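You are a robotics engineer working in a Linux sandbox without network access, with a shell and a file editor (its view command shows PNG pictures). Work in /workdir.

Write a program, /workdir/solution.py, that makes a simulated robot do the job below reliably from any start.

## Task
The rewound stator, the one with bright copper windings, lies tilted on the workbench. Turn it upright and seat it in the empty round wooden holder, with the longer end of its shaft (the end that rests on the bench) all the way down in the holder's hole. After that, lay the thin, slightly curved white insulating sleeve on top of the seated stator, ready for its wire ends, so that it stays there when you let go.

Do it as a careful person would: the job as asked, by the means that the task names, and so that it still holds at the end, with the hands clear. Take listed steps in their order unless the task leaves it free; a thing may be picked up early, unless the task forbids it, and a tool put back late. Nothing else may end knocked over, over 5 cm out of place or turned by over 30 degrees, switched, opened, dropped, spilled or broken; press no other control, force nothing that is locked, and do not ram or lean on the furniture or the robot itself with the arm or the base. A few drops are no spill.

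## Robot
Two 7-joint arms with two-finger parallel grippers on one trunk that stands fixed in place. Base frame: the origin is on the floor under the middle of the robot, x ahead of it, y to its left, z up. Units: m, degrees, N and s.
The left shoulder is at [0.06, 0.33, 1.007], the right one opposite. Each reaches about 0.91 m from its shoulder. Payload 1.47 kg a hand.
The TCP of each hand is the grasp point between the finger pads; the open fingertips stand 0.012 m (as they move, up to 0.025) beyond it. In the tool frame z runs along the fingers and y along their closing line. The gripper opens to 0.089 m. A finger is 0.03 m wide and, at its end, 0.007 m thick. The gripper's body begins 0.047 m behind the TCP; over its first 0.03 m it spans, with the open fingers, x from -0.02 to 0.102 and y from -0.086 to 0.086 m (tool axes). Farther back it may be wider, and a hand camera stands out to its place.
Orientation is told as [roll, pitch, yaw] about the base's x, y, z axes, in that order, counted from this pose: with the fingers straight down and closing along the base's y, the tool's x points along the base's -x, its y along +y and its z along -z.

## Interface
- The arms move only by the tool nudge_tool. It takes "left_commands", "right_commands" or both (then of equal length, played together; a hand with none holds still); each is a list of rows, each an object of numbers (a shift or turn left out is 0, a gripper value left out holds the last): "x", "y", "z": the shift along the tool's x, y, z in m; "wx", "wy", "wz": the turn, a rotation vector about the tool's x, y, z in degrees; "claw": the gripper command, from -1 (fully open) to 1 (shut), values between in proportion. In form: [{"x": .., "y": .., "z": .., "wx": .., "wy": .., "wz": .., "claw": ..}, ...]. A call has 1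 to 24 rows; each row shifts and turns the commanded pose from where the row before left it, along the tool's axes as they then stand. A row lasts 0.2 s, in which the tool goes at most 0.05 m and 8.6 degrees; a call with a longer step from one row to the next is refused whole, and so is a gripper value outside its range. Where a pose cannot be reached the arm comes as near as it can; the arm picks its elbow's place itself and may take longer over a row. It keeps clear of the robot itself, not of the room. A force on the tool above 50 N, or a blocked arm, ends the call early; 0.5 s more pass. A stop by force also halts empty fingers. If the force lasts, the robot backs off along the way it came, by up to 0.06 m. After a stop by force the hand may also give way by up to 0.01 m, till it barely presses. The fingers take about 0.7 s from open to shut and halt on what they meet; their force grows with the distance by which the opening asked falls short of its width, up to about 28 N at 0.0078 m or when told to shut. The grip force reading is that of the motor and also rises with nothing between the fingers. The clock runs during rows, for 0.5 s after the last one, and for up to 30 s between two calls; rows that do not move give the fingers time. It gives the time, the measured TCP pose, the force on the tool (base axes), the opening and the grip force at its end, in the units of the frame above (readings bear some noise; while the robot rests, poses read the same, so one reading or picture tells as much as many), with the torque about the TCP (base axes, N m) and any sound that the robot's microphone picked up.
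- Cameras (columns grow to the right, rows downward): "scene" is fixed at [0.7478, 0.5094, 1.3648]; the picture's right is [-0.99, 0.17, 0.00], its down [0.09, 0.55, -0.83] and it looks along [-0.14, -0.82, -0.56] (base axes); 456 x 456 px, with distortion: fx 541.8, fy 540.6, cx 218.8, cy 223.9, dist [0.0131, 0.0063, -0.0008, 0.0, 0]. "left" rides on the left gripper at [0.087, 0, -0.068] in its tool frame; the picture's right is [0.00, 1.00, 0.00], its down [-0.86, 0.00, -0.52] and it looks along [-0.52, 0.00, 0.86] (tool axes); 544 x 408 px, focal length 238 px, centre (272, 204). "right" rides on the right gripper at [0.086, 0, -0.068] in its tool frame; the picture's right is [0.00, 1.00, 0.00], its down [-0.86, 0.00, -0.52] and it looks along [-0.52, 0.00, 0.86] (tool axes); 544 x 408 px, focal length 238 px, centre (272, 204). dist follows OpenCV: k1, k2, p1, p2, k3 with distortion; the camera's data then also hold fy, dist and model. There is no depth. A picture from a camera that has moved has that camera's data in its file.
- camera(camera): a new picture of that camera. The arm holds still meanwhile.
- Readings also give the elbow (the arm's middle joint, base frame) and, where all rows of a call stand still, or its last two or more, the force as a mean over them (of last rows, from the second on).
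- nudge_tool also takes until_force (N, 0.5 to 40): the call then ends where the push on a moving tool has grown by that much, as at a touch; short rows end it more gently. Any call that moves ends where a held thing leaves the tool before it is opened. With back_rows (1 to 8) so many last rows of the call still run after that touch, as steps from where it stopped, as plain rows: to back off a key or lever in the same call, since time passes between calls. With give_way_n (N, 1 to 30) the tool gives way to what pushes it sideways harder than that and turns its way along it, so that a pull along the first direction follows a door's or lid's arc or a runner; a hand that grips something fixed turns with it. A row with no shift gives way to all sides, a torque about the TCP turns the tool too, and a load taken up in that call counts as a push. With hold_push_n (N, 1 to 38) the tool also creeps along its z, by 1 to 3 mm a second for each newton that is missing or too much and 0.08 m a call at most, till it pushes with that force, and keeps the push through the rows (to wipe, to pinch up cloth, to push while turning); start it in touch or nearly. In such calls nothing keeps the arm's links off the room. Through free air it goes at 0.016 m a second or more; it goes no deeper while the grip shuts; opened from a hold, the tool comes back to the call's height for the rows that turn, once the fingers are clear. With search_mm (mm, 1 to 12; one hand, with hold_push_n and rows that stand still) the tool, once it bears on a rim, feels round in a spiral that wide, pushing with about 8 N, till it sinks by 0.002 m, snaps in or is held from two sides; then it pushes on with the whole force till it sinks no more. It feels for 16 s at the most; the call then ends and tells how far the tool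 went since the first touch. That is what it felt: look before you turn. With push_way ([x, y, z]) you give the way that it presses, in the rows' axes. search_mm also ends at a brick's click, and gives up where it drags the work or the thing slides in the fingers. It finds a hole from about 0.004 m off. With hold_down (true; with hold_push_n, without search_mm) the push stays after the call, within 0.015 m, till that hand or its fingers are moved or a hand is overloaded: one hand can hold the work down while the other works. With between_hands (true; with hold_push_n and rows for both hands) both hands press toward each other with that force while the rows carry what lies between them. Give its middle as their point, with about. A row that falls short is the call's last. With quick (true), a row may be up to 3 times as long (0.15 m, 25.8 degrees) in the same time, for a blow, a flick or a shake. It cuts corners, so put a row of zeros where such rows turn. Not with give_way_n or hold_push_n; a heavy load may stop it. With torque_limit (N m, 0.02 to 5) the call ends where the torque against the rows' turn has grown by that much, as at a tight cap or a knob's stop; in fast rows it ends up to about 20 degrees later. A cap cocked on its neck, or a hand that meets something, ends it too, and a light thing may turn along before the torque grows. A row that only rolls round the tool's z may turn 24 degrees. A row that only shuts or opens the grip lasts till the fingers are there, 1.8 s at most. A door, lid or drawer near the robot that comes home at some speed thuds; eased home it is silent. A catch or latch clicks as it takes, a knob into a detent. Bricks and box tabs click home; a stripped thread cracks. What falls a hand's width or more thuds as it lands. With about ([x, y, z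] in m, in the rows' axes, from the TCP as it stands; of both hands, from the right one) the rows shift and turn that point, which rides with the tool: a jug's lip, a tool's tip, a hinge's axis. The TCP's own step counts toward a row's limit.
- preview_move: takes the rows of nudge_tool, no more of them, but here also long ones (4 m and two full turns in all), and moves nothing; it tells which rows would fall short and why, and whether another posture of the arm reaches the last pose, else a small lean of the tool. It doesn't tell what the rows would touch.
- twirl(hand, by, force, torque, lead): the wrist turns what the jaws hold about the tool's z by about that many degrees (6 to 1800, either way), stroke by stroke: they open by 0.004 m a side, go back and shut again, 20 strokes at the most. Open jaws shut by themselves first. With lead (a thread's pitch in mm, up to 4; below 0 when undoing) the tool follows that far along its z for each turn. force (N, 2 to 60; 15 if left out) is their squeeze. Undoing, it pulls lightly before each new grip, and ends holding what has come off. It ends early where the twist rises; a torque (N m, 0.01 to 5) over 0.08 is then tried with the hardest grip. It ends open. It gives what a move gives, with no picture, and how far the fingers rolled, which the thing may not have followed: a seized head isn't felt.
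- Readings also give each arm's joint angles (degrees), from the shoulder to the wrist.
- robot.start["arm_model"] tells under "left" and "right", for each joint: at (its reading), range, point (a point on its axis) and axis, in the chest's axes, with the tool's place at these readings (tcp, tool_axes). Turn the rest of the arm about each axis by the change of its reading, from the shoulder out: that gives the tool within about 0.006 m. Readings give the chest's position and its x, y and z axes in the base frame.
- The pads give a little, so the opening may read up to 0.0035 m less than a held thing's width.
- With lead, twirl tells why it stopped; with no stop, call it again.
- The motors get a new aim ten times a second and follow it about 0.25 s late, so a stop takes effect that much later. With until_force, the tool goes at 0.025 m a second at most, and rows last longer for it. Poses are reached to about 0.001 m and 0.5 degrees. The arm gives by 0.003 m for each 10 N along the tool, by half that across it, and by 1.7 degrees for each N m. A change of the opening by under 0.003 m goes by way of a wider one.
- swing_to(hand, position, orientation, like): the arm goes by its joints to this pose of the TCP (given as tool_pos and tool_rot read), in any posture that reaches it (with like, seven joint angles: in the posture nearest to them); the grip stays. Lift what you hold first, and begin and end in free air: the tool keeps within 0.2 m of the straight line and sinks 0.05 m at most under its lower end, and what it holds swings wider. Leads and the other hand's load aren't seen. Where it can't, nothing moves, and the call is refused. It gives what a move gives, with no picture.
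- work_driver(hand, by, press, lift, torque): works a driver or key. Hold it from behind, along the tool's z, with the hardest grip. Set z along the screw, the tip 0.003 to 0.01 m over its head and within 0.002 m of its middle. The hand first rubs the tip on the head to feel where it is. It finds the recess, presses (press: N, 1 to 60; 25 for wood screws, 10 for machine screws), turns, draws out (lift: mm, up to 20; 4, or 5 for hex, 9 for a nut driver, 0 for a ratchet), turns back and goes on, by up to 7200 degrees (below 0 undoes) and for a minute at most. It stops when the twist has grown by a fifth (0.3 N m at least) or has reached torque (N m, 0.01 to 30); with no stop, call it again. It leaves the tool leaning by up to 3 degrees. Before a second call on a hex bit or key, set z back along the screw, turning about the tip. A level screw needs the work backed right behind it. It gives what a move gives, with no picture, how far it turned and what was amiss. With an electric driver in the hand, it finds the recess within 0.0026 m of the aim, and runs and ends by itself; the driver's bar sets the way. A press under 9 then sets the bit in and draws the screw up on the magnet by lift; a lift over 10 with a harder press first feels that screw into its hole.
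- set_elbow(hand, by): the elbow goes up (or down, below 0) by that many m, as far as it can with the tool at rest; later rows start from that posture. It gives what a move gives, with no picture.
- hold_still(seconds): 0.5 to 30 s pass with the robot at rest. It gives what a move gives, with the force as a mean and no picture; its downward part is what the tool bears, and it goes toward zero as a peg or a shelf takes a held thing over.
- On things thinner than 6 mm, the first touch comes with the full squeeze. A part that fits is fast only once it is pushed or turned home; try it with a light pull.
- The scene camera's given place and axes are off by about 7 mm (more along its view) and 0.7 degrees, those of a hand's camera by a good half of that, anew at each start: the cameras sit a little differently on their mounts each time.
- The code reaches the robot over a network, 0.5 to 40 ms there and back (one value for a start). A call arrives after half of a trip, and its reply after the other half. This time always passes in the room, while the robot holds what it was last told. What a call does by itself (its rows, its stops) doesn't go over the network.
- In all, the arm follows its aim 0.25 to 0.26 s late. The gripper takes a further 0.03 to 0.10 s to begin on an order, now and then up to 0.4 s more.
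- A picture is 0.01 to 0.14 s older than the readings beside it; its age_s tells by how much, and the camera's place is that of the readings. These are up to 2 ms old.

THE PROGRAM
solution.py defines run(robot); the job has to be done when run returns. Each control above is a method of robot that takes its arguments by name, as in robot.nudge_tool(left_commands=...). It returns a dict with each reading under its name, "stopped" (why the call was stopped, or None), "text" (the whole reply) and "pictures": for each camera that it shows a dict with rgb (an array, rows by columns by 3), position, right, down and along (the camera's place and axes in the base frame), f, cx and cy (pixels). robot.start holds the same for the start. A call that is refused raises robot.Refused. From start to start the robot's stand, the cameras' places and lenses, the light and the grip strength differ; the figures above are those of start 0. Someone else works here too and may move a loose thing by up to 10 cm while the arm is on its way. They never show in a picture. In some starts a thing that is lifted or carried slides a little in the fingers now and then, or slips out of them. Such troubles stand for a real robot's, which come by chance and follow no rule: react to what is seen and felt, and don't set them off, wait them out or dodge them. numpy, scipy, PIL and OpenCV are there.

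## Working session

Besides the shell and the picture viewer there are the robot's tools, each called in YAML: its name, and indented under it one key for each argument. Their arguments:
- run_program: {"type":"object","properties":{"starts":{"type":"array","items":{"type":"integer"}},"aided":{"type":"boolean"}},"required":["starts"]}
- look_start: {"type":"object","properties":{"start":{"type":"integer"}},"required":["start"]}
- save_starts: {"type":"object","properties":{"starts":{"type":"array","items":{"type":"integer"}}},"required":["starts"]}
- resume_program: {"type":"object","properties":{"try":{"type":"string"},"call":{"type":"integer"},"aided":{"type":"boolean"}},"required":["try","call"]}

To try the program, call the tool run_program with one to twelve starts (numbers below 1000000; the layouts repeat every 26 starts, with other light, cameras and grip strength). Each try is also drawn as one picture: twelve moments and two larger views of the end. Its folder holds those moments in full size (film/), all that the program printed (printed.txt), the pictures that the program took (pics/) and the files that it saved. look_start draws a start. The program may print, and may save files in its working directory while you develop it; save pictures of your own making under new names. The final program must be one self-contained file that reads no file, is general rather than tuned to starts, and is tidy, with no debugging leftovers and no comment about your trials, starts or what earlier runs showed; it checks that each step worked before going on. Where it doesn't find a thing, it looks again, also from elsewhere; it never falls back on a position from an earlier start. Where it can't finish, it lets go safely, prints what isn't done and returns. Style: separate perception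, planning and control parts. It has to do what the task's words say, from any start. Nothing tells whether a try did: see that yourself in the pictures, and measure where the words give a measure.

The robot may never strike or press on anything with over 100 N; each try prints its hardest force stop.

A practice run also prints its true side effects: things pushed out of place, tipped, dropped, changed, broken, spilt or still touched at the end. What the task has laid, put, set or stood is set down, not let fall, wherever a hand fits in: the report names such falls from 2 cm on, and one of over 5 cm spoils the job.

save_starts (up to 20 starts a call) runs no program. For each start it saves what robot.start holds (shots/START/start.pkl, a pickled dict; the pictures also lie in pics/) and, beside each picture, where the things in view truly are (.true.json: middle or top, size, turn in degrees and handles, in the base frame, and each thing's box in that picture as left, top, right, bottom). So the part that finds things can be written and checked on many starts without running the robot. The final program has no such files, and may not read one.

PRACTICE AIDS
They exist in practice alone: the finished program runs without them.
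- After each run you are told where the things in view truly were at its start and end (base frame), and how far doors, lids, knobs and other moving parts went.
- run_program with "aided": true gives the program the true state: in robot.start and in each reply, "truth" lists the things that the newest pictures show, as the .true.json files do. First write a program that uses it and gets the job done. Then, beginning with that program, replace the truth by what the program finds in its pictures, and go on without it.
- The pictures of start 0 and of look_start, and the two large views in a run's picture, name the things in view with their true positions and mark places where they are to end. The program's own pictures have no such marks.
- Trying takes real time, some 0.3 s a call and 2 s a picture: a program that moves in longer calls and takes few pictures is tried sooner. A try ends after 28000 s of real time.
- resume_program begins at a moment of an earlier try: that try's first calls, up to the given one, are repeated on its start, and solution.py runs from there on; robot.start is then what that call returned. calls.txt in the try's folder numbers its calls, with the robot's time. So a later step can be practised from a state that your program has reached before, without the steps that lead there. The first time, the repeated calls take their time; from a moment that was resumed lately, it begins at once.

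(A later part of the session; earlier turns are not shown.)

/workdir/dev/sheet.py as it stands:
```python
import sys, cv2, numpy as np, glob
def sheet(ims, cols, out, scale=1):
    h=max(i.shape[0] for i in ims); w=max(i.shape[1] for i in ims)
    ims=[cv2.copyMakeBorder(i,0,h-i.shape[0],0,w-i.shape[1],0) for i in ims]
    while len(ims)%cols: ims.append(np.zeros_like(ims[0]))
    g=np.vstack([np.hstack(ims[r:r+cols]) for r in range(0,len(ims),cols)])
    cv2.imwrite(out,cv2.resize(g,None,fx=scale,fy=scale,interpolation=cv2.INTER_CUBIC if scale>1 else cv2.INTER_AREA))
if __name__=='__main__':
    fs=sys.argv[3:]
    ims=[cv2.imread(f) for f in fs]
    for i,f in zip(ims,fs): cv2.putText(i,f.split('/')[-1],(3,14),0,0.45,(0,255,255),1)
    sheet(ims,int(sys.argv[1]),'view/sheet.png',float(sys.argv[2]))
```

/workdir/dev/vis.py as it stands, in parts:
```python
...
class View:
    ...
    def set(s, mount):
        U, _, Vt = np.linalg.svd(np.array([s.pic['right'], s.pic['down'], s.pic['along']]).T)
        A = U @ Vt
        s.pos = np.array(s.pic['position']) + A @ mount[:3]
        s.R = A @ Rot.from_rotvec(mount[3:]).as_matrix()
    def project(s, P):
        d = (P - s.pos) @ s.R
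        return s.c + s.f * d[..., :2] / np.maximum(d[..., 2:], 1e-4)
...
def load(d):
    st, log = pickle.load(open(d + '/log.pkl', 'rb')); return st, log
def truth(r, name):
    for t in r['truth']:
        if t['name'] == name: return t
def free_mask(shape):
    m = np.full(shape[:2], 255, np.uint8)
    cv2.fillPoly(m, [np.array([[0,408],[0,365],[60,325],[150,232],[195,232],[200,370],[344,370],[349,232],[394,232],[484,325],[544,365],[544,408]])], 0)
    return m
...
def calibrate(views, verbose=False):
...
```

```bash
cd /workdir; sed -n 18,30p runs/013_start11/calls.txt | cut -c1-400; python3 - <<'E'
import sys; sys.path.insert(0,'dev')
from vis import *
st,log=load('runs/013_start11')
for n,r in log:
    a=r['arm']; print(n,a['right_tool_pos'],a['right_tool_rot'],a['right_joint angles'],a['right_elbow'],a.get('stopped'))
    if n=='at': print(a['text'])
E
cd runs/013_start2/pics; python3 ../../../dev/sheet.py 3 1 003_left.png 006_left.png 028_left.png 033_left.png 037_left.png 041_left.png 043_left.png 049_left.png 051_left.png 2>&1 | head -3; cd /workdir; P=runs/013_start2/pics; python3 dev/sheet.py 3 1 $P/{003,006,028,033,037,041,043,049,051}_left.png
```

```text
18 23.2 s camera
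19 24.1 s nudge_tool
20 24.8 s nudge_tool
21 24.8 s camera
22 26.1 s nudge_tool
23 26.1 s camera
24 26.2 s camera
25 28.7 s nudge_tool
26 31.2 s nudge_tool
27 31.2 s camera
28 31.2 s camera
29 32.6 s nudge_tool
30 33.9 s nudge_tool
l1 [0.4158, -0.2852, 1.0389] [0.0, 0.0, 0.0] [83.0, -49.3, -52.3, 125.1, -36.8, 90.2, -137.3] [0.0776, -0.5345, 1.2262] None
l2 [0.4158, -0.2852, 1.0389] [0.0, 0.0, 0.0] [83.0, -49.3, -52.3, 125.1, -36.8, 90.2, -137.3] [0.0776, -0.5345, 1.2262] None
s1 [0.664, -0.2099, 1.1077] [0.0, 31.1, -165.0] [20.4, 4.1, -10.1, 101.3, 4.3, 43.8, -6.8] [0.1327, -0.3113, 1.2972] None
s3 [0.6044, -0.1932, 0.9187] [-0.1, 59.8, -170.0] [77.1, 38.2, -74.0, 143.8, -27.8, -46.0, 51.7] [0.1524, -0.1537, 1.2281] None
s2 [0.6469, -0.1229, 0.9639] [26.8, 14.5, -106.9] [53.5, 50.1, -67.9, 70.7, -124.5, -57.9, 99.5] [0.2391, -0.1694, 1.1784] None
h [0.6873, -0.1197, 0.9074] [0.1, 30.7, -167.5] [47.1, 62.1, -70.8, 63.4, -110.0, -59.1, 152.9] [0.2786, -0.1682, 1.1299] None
top [0.6794, -0.238, 0.9053] [0.0, 31.2, -172.4] [43.8, 53.7, -69.4, 82.5, -107.9, -54.0, 135.7] [0.2734, -0.1953, 1.1654] None
pre [0.7362, -0.2297, 0.8778] [0.1, 27.9, -171.5] [23.8, 71.4, -68.7, 39.3, -107.5, -65.6, 157.0] [0.3384, -0.2581, 1.0843] None
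at [0.7438, -0.2297, 0.8611] [-0.4, 28.0, -172.3] [18.8, 76.7, -73.5, 28.0, -102.3, -67.5, 162.7] [0.3502, -0.2854, 1.0592] None
time_s: 24.8
left_tool_pos: [0.6454, 0.0601, 0.8729]
left_tool_rot: [1.0, 79.8, 116.0]
left_contact_force: [-0.9, 0.3, 0.3]
left_torque: [0.04, -0.02, -0.01]
left_grip_width: 0.0096
left_grip_force: 0.1
left_joint angles: [-20.1, 39.2, 34.8, 111.7, 104.4, 46.7, -154.4]
left_elbow: [0.2742, 0.3764, 1.2066]
right_tool_pos: [0.7438, -0.2297, 0.8611]
right_tool_rot: [-0.4, 28.0, -172.3]
right_contact_force: [0.1, -0.4, -0.3]
right_torque: [-0.01, 0.0, -0.03]
right_grip_width: 0.0888
right_grip_force: 0.1
right_joint angles: [18.8, 76.7, -73.5, 28.0, -102.3, -67.5, 162.7]
right_elbow: [0.3502, -0.2854, 1.0592]
right hand out of reach, approached as far as the arm can: row 1 (row 1: the arm is stretched; short by 0.03 m and 0.0 degrees)
right joints allow a turn about the tool's z of: [10.0, -340.0]
chest position: [-0.0, -0.0, 1.0072]
chest axes: [[1.0, 0.0, 0.0], [0.0, 1.0, 0.0], [0.0, 0.0, 1.0]]
grip [0.7438, -0.2298, 0.8607] [-0.4, 28.0, -172.2] [18.7, 76.7, -73.5, 28.0, -102.3, -67.5, 162.7] [0.3502, -0.2854, 1.0592] None
grip_l [0.7438, -0.2298, 0.8607] [-0.4, 28.0, -172.2] [18.7, 76.7, -73.5, 28.0, -102.3, -67.5, 162.7] [0.3502, -0.2854, 1.0592] None
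lost [0.6925, -0.2369, 0.8844] [-0.4, 56.2, -167.0] [50.5, 51.4, -64.8, 119.1, -45.4, -51.1, 68.0] [0.2535, -0.1695, 1.17] None
lost_l [0.6925, -0.2369, 0.8844] [-0.4, 56.2, -167.0] [50.5, 51.4, -64.8, 119.1, -45.4, -51.1, 68.0] [0.2535, -0.1695, 1.17] None
lostlook [0.6882, -0.1751, 1.0032] [0.1, 31.2, -170.0] [39.0, 56.5, -73.5, 52.9, -114.4, -69.2, 157.1] [0.2881, -0.2097, 1.1549] None
```

View /workdir/view/sheet.png

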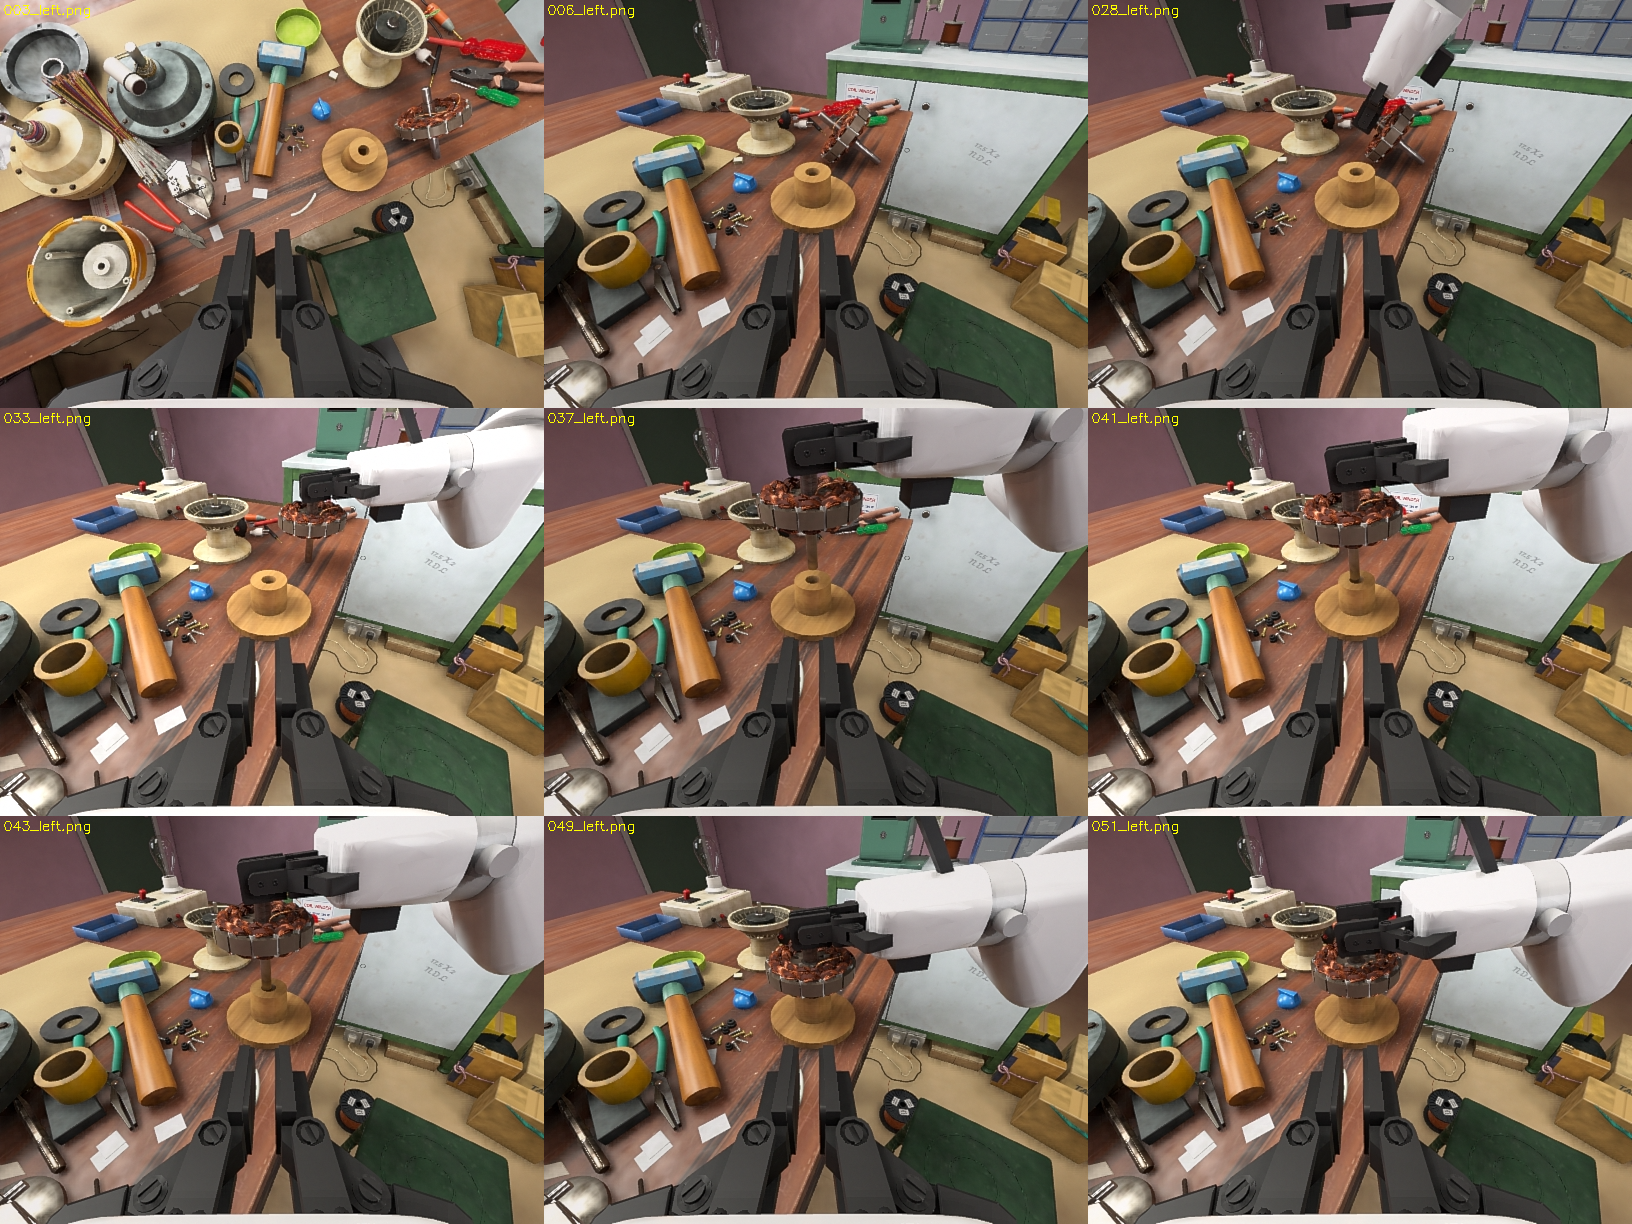

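```bash
cd /workdir; cat > dev/z5.py <<'E'
import sys; sys.path.insert(0,'dev')
from vis import *
from sheet import sheet
ims=[]
for s in [2,3,5,9]:
    st,log=load(f'runs/013_start{s}'); L={}
    for n,r in log: L.setdefault(n,r)
    for n,cam,half in [('s3','right',75),('top','right',75),('over_l','left',75),('hover_l','left',75)]:
        r=L[n]; v=View(r['pictures'][cam]); c=np.array(truth(r,'rewound stator')['centre'])
        if cam=='left': c=c-[0,0,0.025]
        u=v.project(c)
        im=cv2.getRectSubPix(v.rgb,(2*half,2*half),(round(u[0])+.5,round(u[1])+.5))
        ims.append(cv2.resize(im[...,::-1],(390,390),interpolation=cv2.INTER_CUBIC))
sheet(ims,4,'view/sheet.png')
E
python3 dev/z5.py
```

```text
(no output)
```

View /workdir/view/sheet.png

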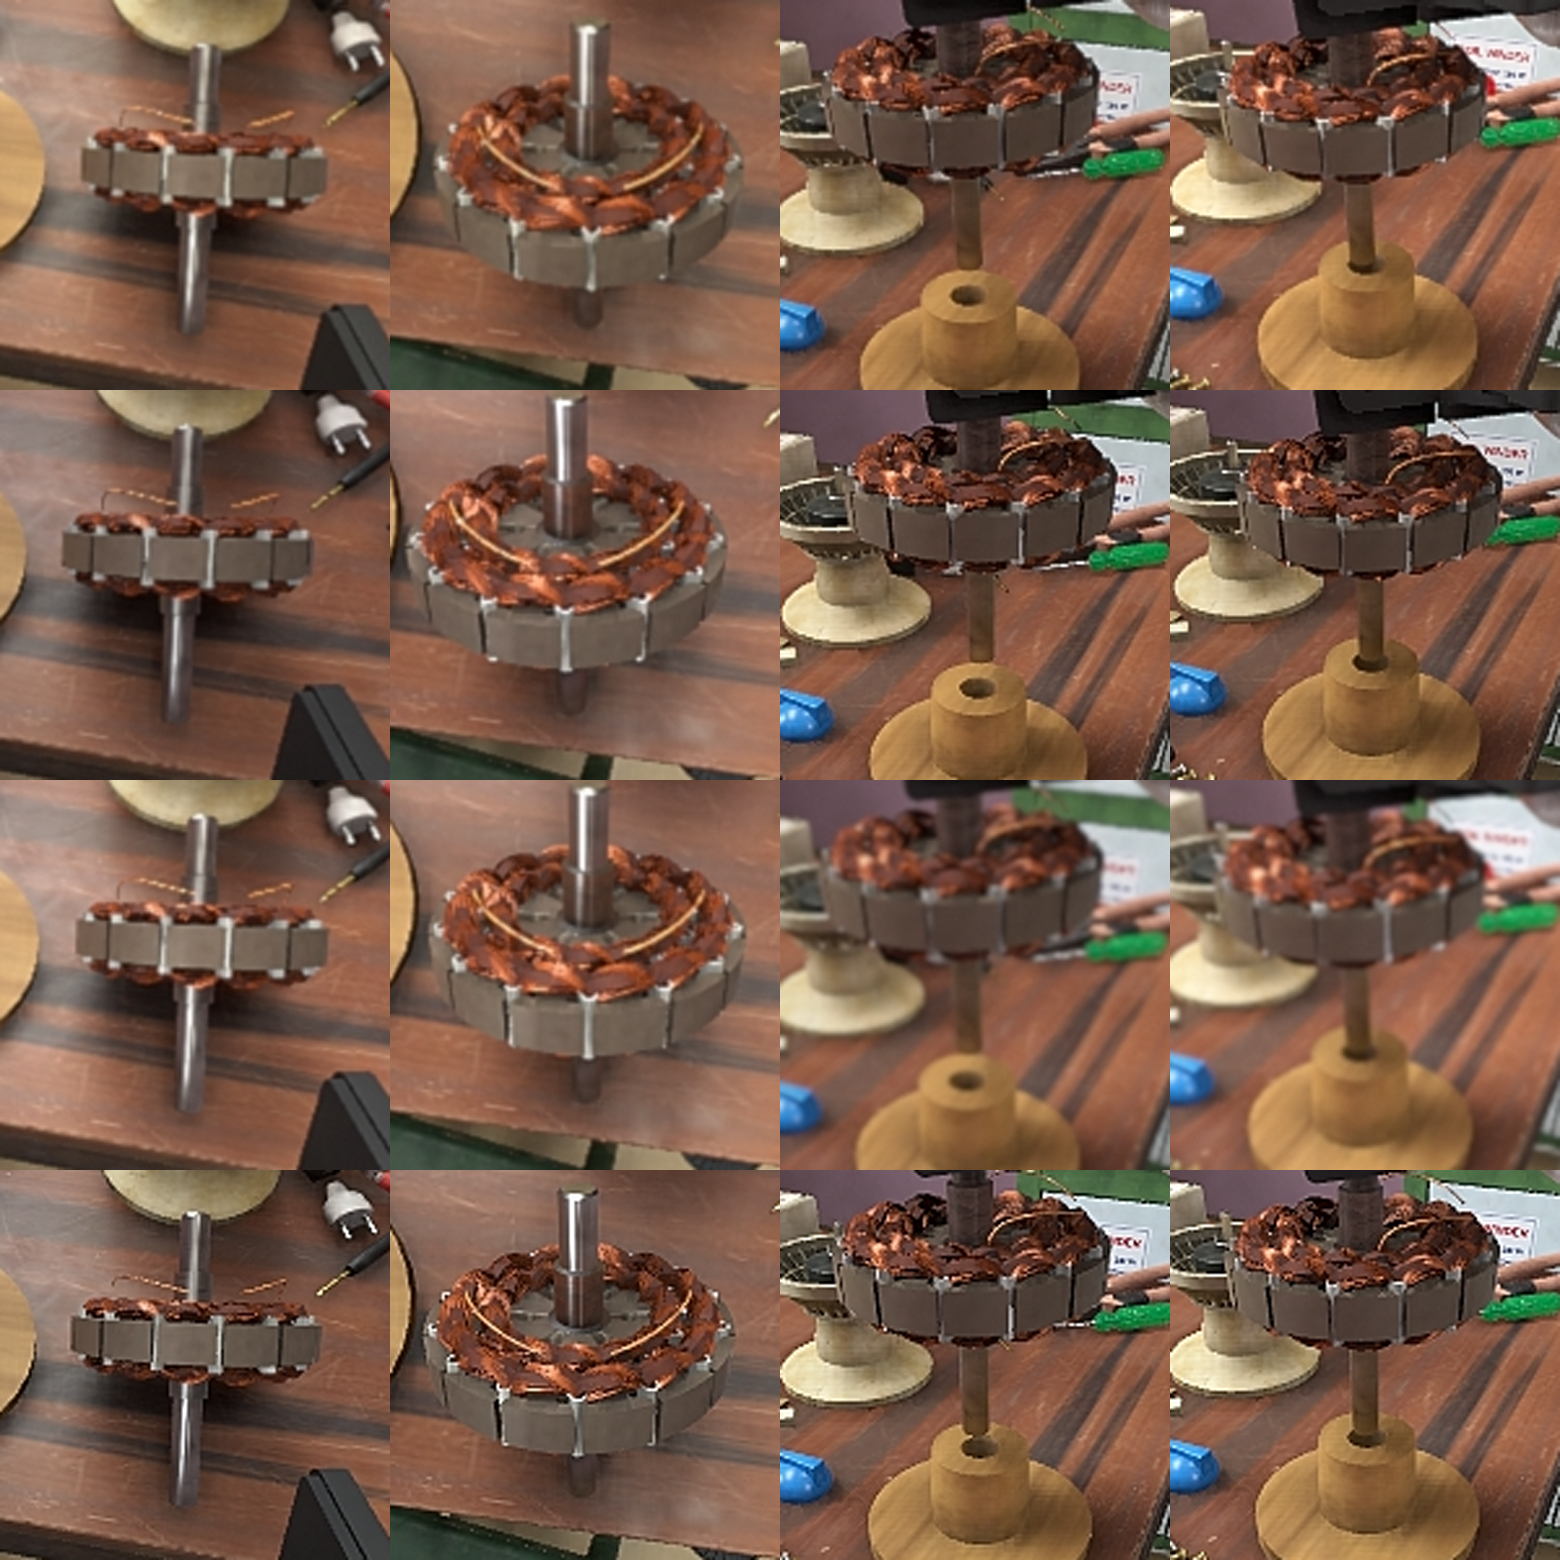

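```bash
mkdir -p /workdir/src; cd /workdir; cat > src/a_geometry.py <<'E'
"""Stand the rewound stator in its wooden holder, then lay the white sleeve on it.

The right hand does the work while the left hand's camera watches from the side.
Parts: geometry, perception, planning, control, and the job that ties them together.
Units are metres, degrees and newtons; places are in the robot's base frame.
"""
from collections import namedtuple
from functools import cached_property
from itertools import combinations, product

import cv2
import numpy as np
from scipy.optimize import least_squares
from scipy.spatial.transform import Rotation


class Trouble(Exception):
    """A step that could not be done."""


# ======================================================================================
# Geometry: frames and the shapes of the parts
# ======================================================================================

X, Y, UP = np.eye(3)
Pose = namedtuple("Pose", "place axes")  # a tool: its TCP, and its axes as columns
Stance = namedtuple("Stance", "foot axis")  # a turned part: its lower end and its axis
Drum = namedtuple("Drum", "radius low high")  # a solid cylinder on a part's axis


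def norm(v):
    return np.linalg.norm(v, axis=-1)


def unit(v):
    return np.asarray(v, float) / norm(v)[..., None]


def turn(axis, degrees):
    return Rotation.from_rotvec(unit(axis) * degrees, degrees=True).as_matrix()


def turn_vector(matrix):
    return Rotation.from_matrix(matrix).as_rotvec(degrees=True)


def angle_between(a, b):
    return np.degrees(np.arctan2(norm(np.cross(a, b)), np.dot(a, b)))


def turn_onto(a, b):
    """The shortest rotation that takes direction a to direction b."""
    return turn(np.cross(a, b) + 1e-12 * Y, angle_between(a, b))


def heading_of(v):
    return np.degrees(np.arctan2(v[1], v[0]))


def direction(heading, tilt=90.0):
    """The unit vector with this compass heading and this tilt from straight up."""
    h, t = np.broadcast_arrays(np.radians(heading), np.radians(tilt))
    return np.stack([np.cos(h) * np.sin(t), np.sin(h) * np.sin(t), np.cos(t)], -1)


def wrap(degrees):
    return (degrees + 180.0) % 360.0 - 180.0


def frame(z, towards_x):
    """Axes with this z, and with x as near to the given direction as it can be."""
    y = unit(np.cross(z, towards_x))
    return np.stack([np.cross(y, z), y, np.broadcast_to(z, y.shape)], -1)


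def rings(radii, heights, count=20):
    """Points on circles about the z axis."""
    around = direction((np.arange(count) + 0.5) * 360.0 / count)
    return np.concatenate([r * around + h * UP for r, h in product(radii, heights)])


class TurnedPart:
    """A part that is round about its axis.

    drums: its solid pieces; sharp: those with crisp outlines; rims: further crisp
    circles (radius, height); patches: (material, points) on its surface.
    """

    def __init__(self, drums, sharp, rims, patches):
        self.drums, self.sharp, self.patches = drums, sharp, patches
        self.rims = rims + [(d.radius, h) for d in sharp for h in (d.low, d.high)]

    def hides(self, points, eye):
        """Whether the part stands between these points and the eye (both in its frame)."""
        ray, slack = eye - points, 0.0003
        a = np.sum(ray[..., :2] ** 2, -1) + 1e-12
        b = np.sum(ray[..., :2] * points[..., :2], -1)
        c = np.sum(points[..., :2] ** 2, -1)
        hidden = False
        for radius, low, high in self.drums:
            half = np.sqrt(np.maximum(b * b - a * (c - (radius - slack) ** 2), 0))
            ends = [(h - points[..., 2]) / (ray[..., 2] + 1e-12) for h in (low + slack, high - slack)]
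            enter = np.maximum(np.maximum((-b - half) / a, np.minimum(*ends)), 0)
            hidden = hidden | (enter < np.minimum((-b + half) / a, np.maximum(*ends)))
        return hidden

    def outline(self, eye, spacing):
        """Points and tangents of the crisp edges seen from an eye in the part's x-z plane."""
        points, tangents = [], []
        for radius, height in self.rims:
            ring = rings([radius], [height], 2 * int(np.pi * min(radius, 0.03) / spacing + 4))
            points.append(ring)
            tangents.append(np.cross(UP, ring) / radius)
        for (radius, low, high), side in product(self.sharp, (-1, 1)):
            grazing = side * np.degrees(np.arccos(radius / max(eye[0], 1.01 * radius)))
            heights = np.arange(low + spacing, high - spacing / 2, spacing)
            points.append(radius * direction(grazing) + heights[:, None] * UP)
            tangents.append(np.tile(UP, (len(heights), 1)))
        points, tangents = np.concatenate(points), np.concatenate(tangents)
        seen = ~self.hides(points, eye)
        return points[seen], tangents[seen]

    def distance(self, stance, points):
        """How far the nearest of these points is from the part."""
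        height = (points - stance.foot) @ stance.axis
        radial = norm(np.cross(points - stance.foot, stance.axis))
        return min(np.hypot(np.maximum(radial - r, 0), height - np.clip(height, low, high)).min()
                   for r, low, high in self.drums)


SHAFT = Drum(0.006, 0.0, 0.122)  # heights count from the tip of the shaft's longer end
COLLAR = Drum(0.0075, 0.048, 0.098)
CORE = Drum(0.050, 0.065, 0.081)
WINDINGS = Drum(0.044, 0.060, 0.086)
CORE_MIDDLE = (CORE.low + CORE.high) / 2
STATOR = TurnedPart(
    drums=[SHAFT, COLLAR, CORE, WINDINGS], sharp=[SHAFT, COLLAR, CORE], rims=[],
    patches=[("iron", rings([CORE.radius], [0.069, 0.077])),
             ("copper", rings([0.030, 0.040], [WINDINGS.low, WINDINGS.high])),
             ("steel", rings([SHAFT.radius], [0.006, 0.018, 0.030, 0.042, 0.104, 0.116], 6))])

BASE = Drum(0.055, 0.0, 0.010)
BOSS = Drum(0.022, 0.0, 0.050)
HOLE = Drum(0.0075, 0.006, BOSS.high)
HOLDER = TurnedPart(
    drums=[BASE, BOSS], sharp=[BASE, BOSS], rims=[(HOLE.radius, HOLE.high)],
    patches=[("wood", rings([0.035, 0.050], [BASE.high], 14)),
             ("wood", rings([0.016], [BOSS.high], 10)),
             ("shade", rings([0.003], [HOLE.high], 5)),
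             ("not wood", rings([0.064], [BASE.high], 16))])

SLEEVE_CHORD, SLEEVE_BOW, SLEEVE_RADIUS = 0.055, 0.006, 0.002
Sleeve = namedtuple("Sleeve", "middle heading bow")  # bow: how far its ends lie to the left
E
cat > dev/st1.py <<'E'
import sys; sys.path.insert(0,'dev'); sys.path.insert(0,'src')
from vis import *
import a_geometry as G, glob
np.set_printoptions(suppress=True, linewidth=200, precision=2)
def tr(r):
    t=truth(r,'rewound stator'); a=G.direction(t['yaw']-90,t['tilt']); return G.Stance(np.array(t['centre'])-0.061*a,a)
for d in sorted(glob.glob('runs/010_*')+glob.glob('runs/013_*')):
    st,log=load(d); L={}
    for n,r in log: L.setdefault(n,r)
    V={n:View(L[n]['pictures']['right']) for n in ['s1','s2','s3','h','top']}
    m=calibrate(list(V.values()))
    S=tr(L['top']); H=np.array(truth(L['h'],'right stator holder hole')['top']); H[2]=0.76
    out={}
    for n in ['s1','s2','s3']:
        v=V[n]; im=cv2.GaussianBlur(v.rgb.astype(np.float32),(0,0),1); lg=np.log(im+6); F=np.dstack([lg[...,0]-lg[...,1],lg[...,1]-lg[...,2],lg.mean(2)])
        msk=free_mask(im.shape)>0
        mn=im.min(2); ok=msk&(im.max(2)<250); br=ok&(mn>np.percentile(mn[ok],97))
        out.setdefault('white',[]).append(F[br]); out.setdefault('all',[]).append(F[msk])
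        for part,s in [(G.STATOR,S),(G.HOLDER,G.Stance(H,G.UP))]:
            A=G.frame(s.axis,v.pos-s.foot); eye=(v.pos-s.foot)@A
            for mat,p in part.patches:
                p=p[~part.hides(p,eye)]; uv=np.round(v.project(s.foot+p@A.T)).astype(int)
                out.setdefault(mat,[]).append(F[np.clip(uv[:,1],0,407),np.clip(uv[:,0],0,543)])
    print(d[5:],' '.join(f"{k}{np.median(np.concatenate(x),0)}" for k,x in out.items()))
print({k:(np.percentile(np.concatenate(x),[16,84],0)-np.median(np.concatenate(x),0)).round(2).tolist() for k,x in out.items()})
E
python3 dev/st1.py
```

```text
010_start1 white[0.03 0.02 5.34] all[0.19 0.19 4.57] iron[0.18 0.12 4.48] copper[0.54 0.27 4.31] steel[0.23 0.05 4.33] wood[0.25 0.38 4.97] shade[0.42 0.66 3.65] not wood[0.27 0.12 4.7 ]
010_start10 white[-0.03  0.02  5.42] all[0.19 0.22 4.73] iron[0.18 0.16 4.67] copper[0.53 0.31 4.52] steel[0.24 0.1  4.47] wood[0.24 0.41 5.14] shade[0.4  0.65 3.84] not wood[0.25 0.15 4.89]
010_start2 white[0.01 0.04 5.35] all[0.18 0.24 4.61] iron[0.17 0.18 4.52] copper[0.53 0.32 4.38] steel[0.26 0.13 4.32] wood[0.24 0.44 4.95] shade[0.43 0.76 3.43] not wood[0.28 0.18 4.68]
010_start3 white[0.01 0.01 5.32] all[0.18 0.19 4.58] iron[0.17 0.13 4.5 ] copper[0.52 0.26 4.37] steel[0.23 0.06 4.31] wood[0.23 0.38 4.99] shade[0.4  0.68 3.6 ] not wood[0.25 0.12 4.74]
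010_start4 white[0.01 0.   5.41] all[0.19 0.2  4.66] iron[0.18 0.14 4.57] copper[0.53 0.29 4.42] steel[0.24 0.07 4.38] wood[0.25 0.39 5.07] shade[0.41 0.63 3.75] not wood[0.26 0.12 4.82]
010_start5 white[0.   0.01 5.44] all[0.17 0.2  4.73] iron[0.16 0.14 4.67] copper[0.51 0.27 4.47] steel[0.23 0.09 4.44] wood[0.23 0.38 5.1 ] shade[0.43 0.74 3.62] not wood[0.26 0.13 4.85]
010_start6 white[0.   0.02 5.42] all[0.19 0.21 4.72] iron[0.19 0.15 4.66] copper[0.53 0.28 4.48] steel[0.24 0.1  4.46] wood[0.23 0.39 5.13] shade[0.43 0.68 3.74] not wood[0.26 0.14 4.87]
010_start7 white[0.01 0.05 5.39] all[0.24 0.25 4.73] iron[0.24 0.19 4.66] copper[0.59 0.34 4.47] steel[0.29 0.15 4.45] wood[0.29 0.43 5.14] shade[0.45 0.72 3.77] not wood[0.3  0.16 4.9 ]
010_start8 white[0.01 0.02 5.43] all[0.18 0.2  4.69] iron[0.16 0.14 4.65] copper[0.52 0.29 4.49] steel[0.22 0.1  4.42] wood[0.24 0.39 5.08] shade[0.38 0.66 3.71] not wood[0.27 0.12 4.86]
010_start9 white[0.   0.03 5.46] all[0.16 0.19 4.71] iron[0.15 0.12 4.63] copper[0.51 0.27 4.47] steel[0.23 0.07 4.39] wood[0.22 0.39 5.12] shade[0.38 0.62 3.81] not wood[0.24 0.13 4.83]
013_start11 white[0.01 0.02 5.44] all[0.18 0.19 4.72] iron[0.17 0.13 4.63] copper[0.52 0.27 4.45] steel[0.21 0.07 4.46] wood[0.23 0.39 5.08] shade[0.41 0.76 3.61] not wood[0.26 0.12 4.81]
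013_start13 white[0.01 0.03 5.42] all[0.18 0.21 4.7 ] iron[0.17 0.15 4.6 ] copper[0.54 0.3  4.43] steel[0.22 0.1  4.4 ] wood[0.23 0.4  5.1 ] shade[0.41 0.73 3.74] not wood[0.24 0.14 4.83]
013_start2 white[0.   0.04 5.43] all[0.18 0.24 4.67] iron[0.17 0.18 4.57] copper[0.53 0.31 4.4 ] steel[0.22 0.13 4.39] wood[0.24 0.44 5.02] shade[0.44 0.9  3.46] not wood[0.29 0.18 4.72]
013_start3 white[ 0.   -0.01  5.39] all[0.18 0.18 4.6 ] iron[0.19 0.13 4.51] copper[0.52 0.27 4.35] steel[0.23 0.06 4.32] wood[0.23 0.38 5.  ] shade[0.39 0.64 3.65] not wood[0.24 0.11 4.75]
013_start5 white[-0.    0.01  5.43] all[0.17 0.19 4.7 ] iron[0.16 0.14 4.62] copper[0.51 0.28 4.45] steel[0.22 0.09 4.42] wood[0.23 0.39 5.06] shade[0.44 0.73 3.48] not wood[0.26 0.13 4.8 ]
013_start9 white[-0.01  0.    5.43] all[0.16 0.19 4.65] iron[0.16 0.13 4.58] copper[0.51 0.28 4.4 ] steel[0.23 0.06 4.34] wood[0.22 0.38 5.05] shade[0.39 0.66 3.69] not wood[0.23 0.12 4.76]
{'white': [[-0.06, -0.02, -0.07], [0.03, 0.09, 0.04]], 'all': [[-0.2, -0.15, -0.51], [0.2, 0.08, 0.41]], 'iron': [[-0.04, -0.02, -0.19], [0.06, 0.04, 0.13]], 'copper': [[-0.09, -0.08, -0.21], [0.06, 0.07, 0.16]], 'steel': [[-0.1, -0.04, -0.28], [0.07, 0.08, 0.29]], 'wood': [[-0.01, -0.04, -0.13], [0.02, 0.04, 0.1]], 'shade': [[-0.05, -0.08, -0.26], [0.06, 0.12, 0.18]], 'not wood': [[-0.08, -0.04, -0.16], [0.09, 0.06, 0.2]]}
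```

```bash
cd /workdir; cat > dev/st2.py <<'E'
import sys; sys.path.insert(0,'dev'); sys.path.insert(0,'src')
from vis import *
import glob
np.set_printoptions(suppress=True, linewidth=200, precision=2)
def F(im):
    im=cv2.GaussianBlur(im.astype(np.float32),(0,0),1); lg=np.log(im+6); return np.dstack([lg[...,0]-lg[...,1],lg[...,1]-lg[...,2],lg.mean(2)])
for d in ['runs/010_start1','runs/010_start2','runs/010_start7','runs/010_start9','runs/010_start10']:
    st,log=load(d); L={}
    for n,r in log: L.setdefault(n,r)
    for n in ['s1','s3']:
        f=F(L[n]['pictures']['right']['rgb']); print(d,n,np.median(f[403:,150:390].reshape(-1,3),0),np.median(np.r_[f[370:390,20:60],f[370:390,484:524]].reshape(-1,3),0))
A=[];fs=[]
for s in range(40):
    st=pickle.load(open(f'shots/{s}/start.pkl','rb'))
    for c in ['left','right']:
        p=st['pictures'][c]; f=F(p['rgb']); A.append(np.r_[np.median(f[403:,150:390].reshape(-1,3),0),np.median(f.reshape(-1,3),0),p['f'],p['cx'],p['cy']]); fs.append(tuple(sorted(p)))
A=np.array(A); print(np.percentile(A,[0,10,50,90,100],0)); print(np.corrcoef(A[1::2,:6].T)); print(set(fs))
im=pickle.load(open(f'shots/7/start.pkl','rb'))['pictures']['right']['rgb']; cv2.imwrite('view/a.png',im[...,::-1])
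E
python3 dev/st2.py
```

```text
runs/010_start1 s1 [ 0.01 -0.01  5.41] [ 0.01 -0.03  4.2 ]
runs/010_start1 s3 [ 0.01 -0.    5.44] [ 0.01 -0.01  4.31]
runs/010_start2 s1 [0.01 0.03 5.34] [0.   0.04 4.25]
runs/010_start2 s3 [-0.    0.02  5.46] [-0.01  0.05  4.23]
runs/010_start7 s1 [-0.   -0.    5.56] [0.05 0.05 4.34]
runs/010_start7 s3 [0.   0.01 5.56] [0.05 0.06 4.29]
runs/010_start9 s1 [-0.   -0.01  5.52] [-0.03 -0.02  4.39]
runs/010_start9 s3 [-0.01 -0.    5.56] [-0.03 -0.    4.48]
runs/010_start10 s1 [0.17 0.29 4.97] [0.01 0.02 4.32]
runs/010_start10 s3 [-0.22  0.25  4.43] [0.   0.03 4.33]
[[ -0.05  -0.06   4.43   0.03   0.11   4.27 238.4  272.   204.  ]
 [ -0.    -0.03   4.65   0.08   0.15   4.36 238.4  272.   204.  ]
 [  0.08   0.01   5.05   0.14   0.19   4.59 238.4  272.   204.  ]
 [  0.28   0.1    5.29   0.18   0.24   4.79 238.4  272.   204.  ]
 [  0.33   0.15   5.45   0.23   0.26   4.86 238.4  272.   204.  ]]
[[ 1.    0.38 -0.73 -0.19 -0.18  0.36]
 [ 0.38  1.   -0.07  0.45  0.67 -0.19]
 [-0.73 -0.07  1.    0.5   0.44 -0.17]
 [-0.19  0.45  0.5   1.    0.79 -0.43]
 [-0.18  0.67  0.44  0.79  1.   -0.36]
 [ 0.36 -0.19 -0.17 -0.43 -0.36  1.  ]]
{('age_s', 'along', 'cx', 'cy', 'down', 'f', 'position', 'rgb', 'right')}
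```

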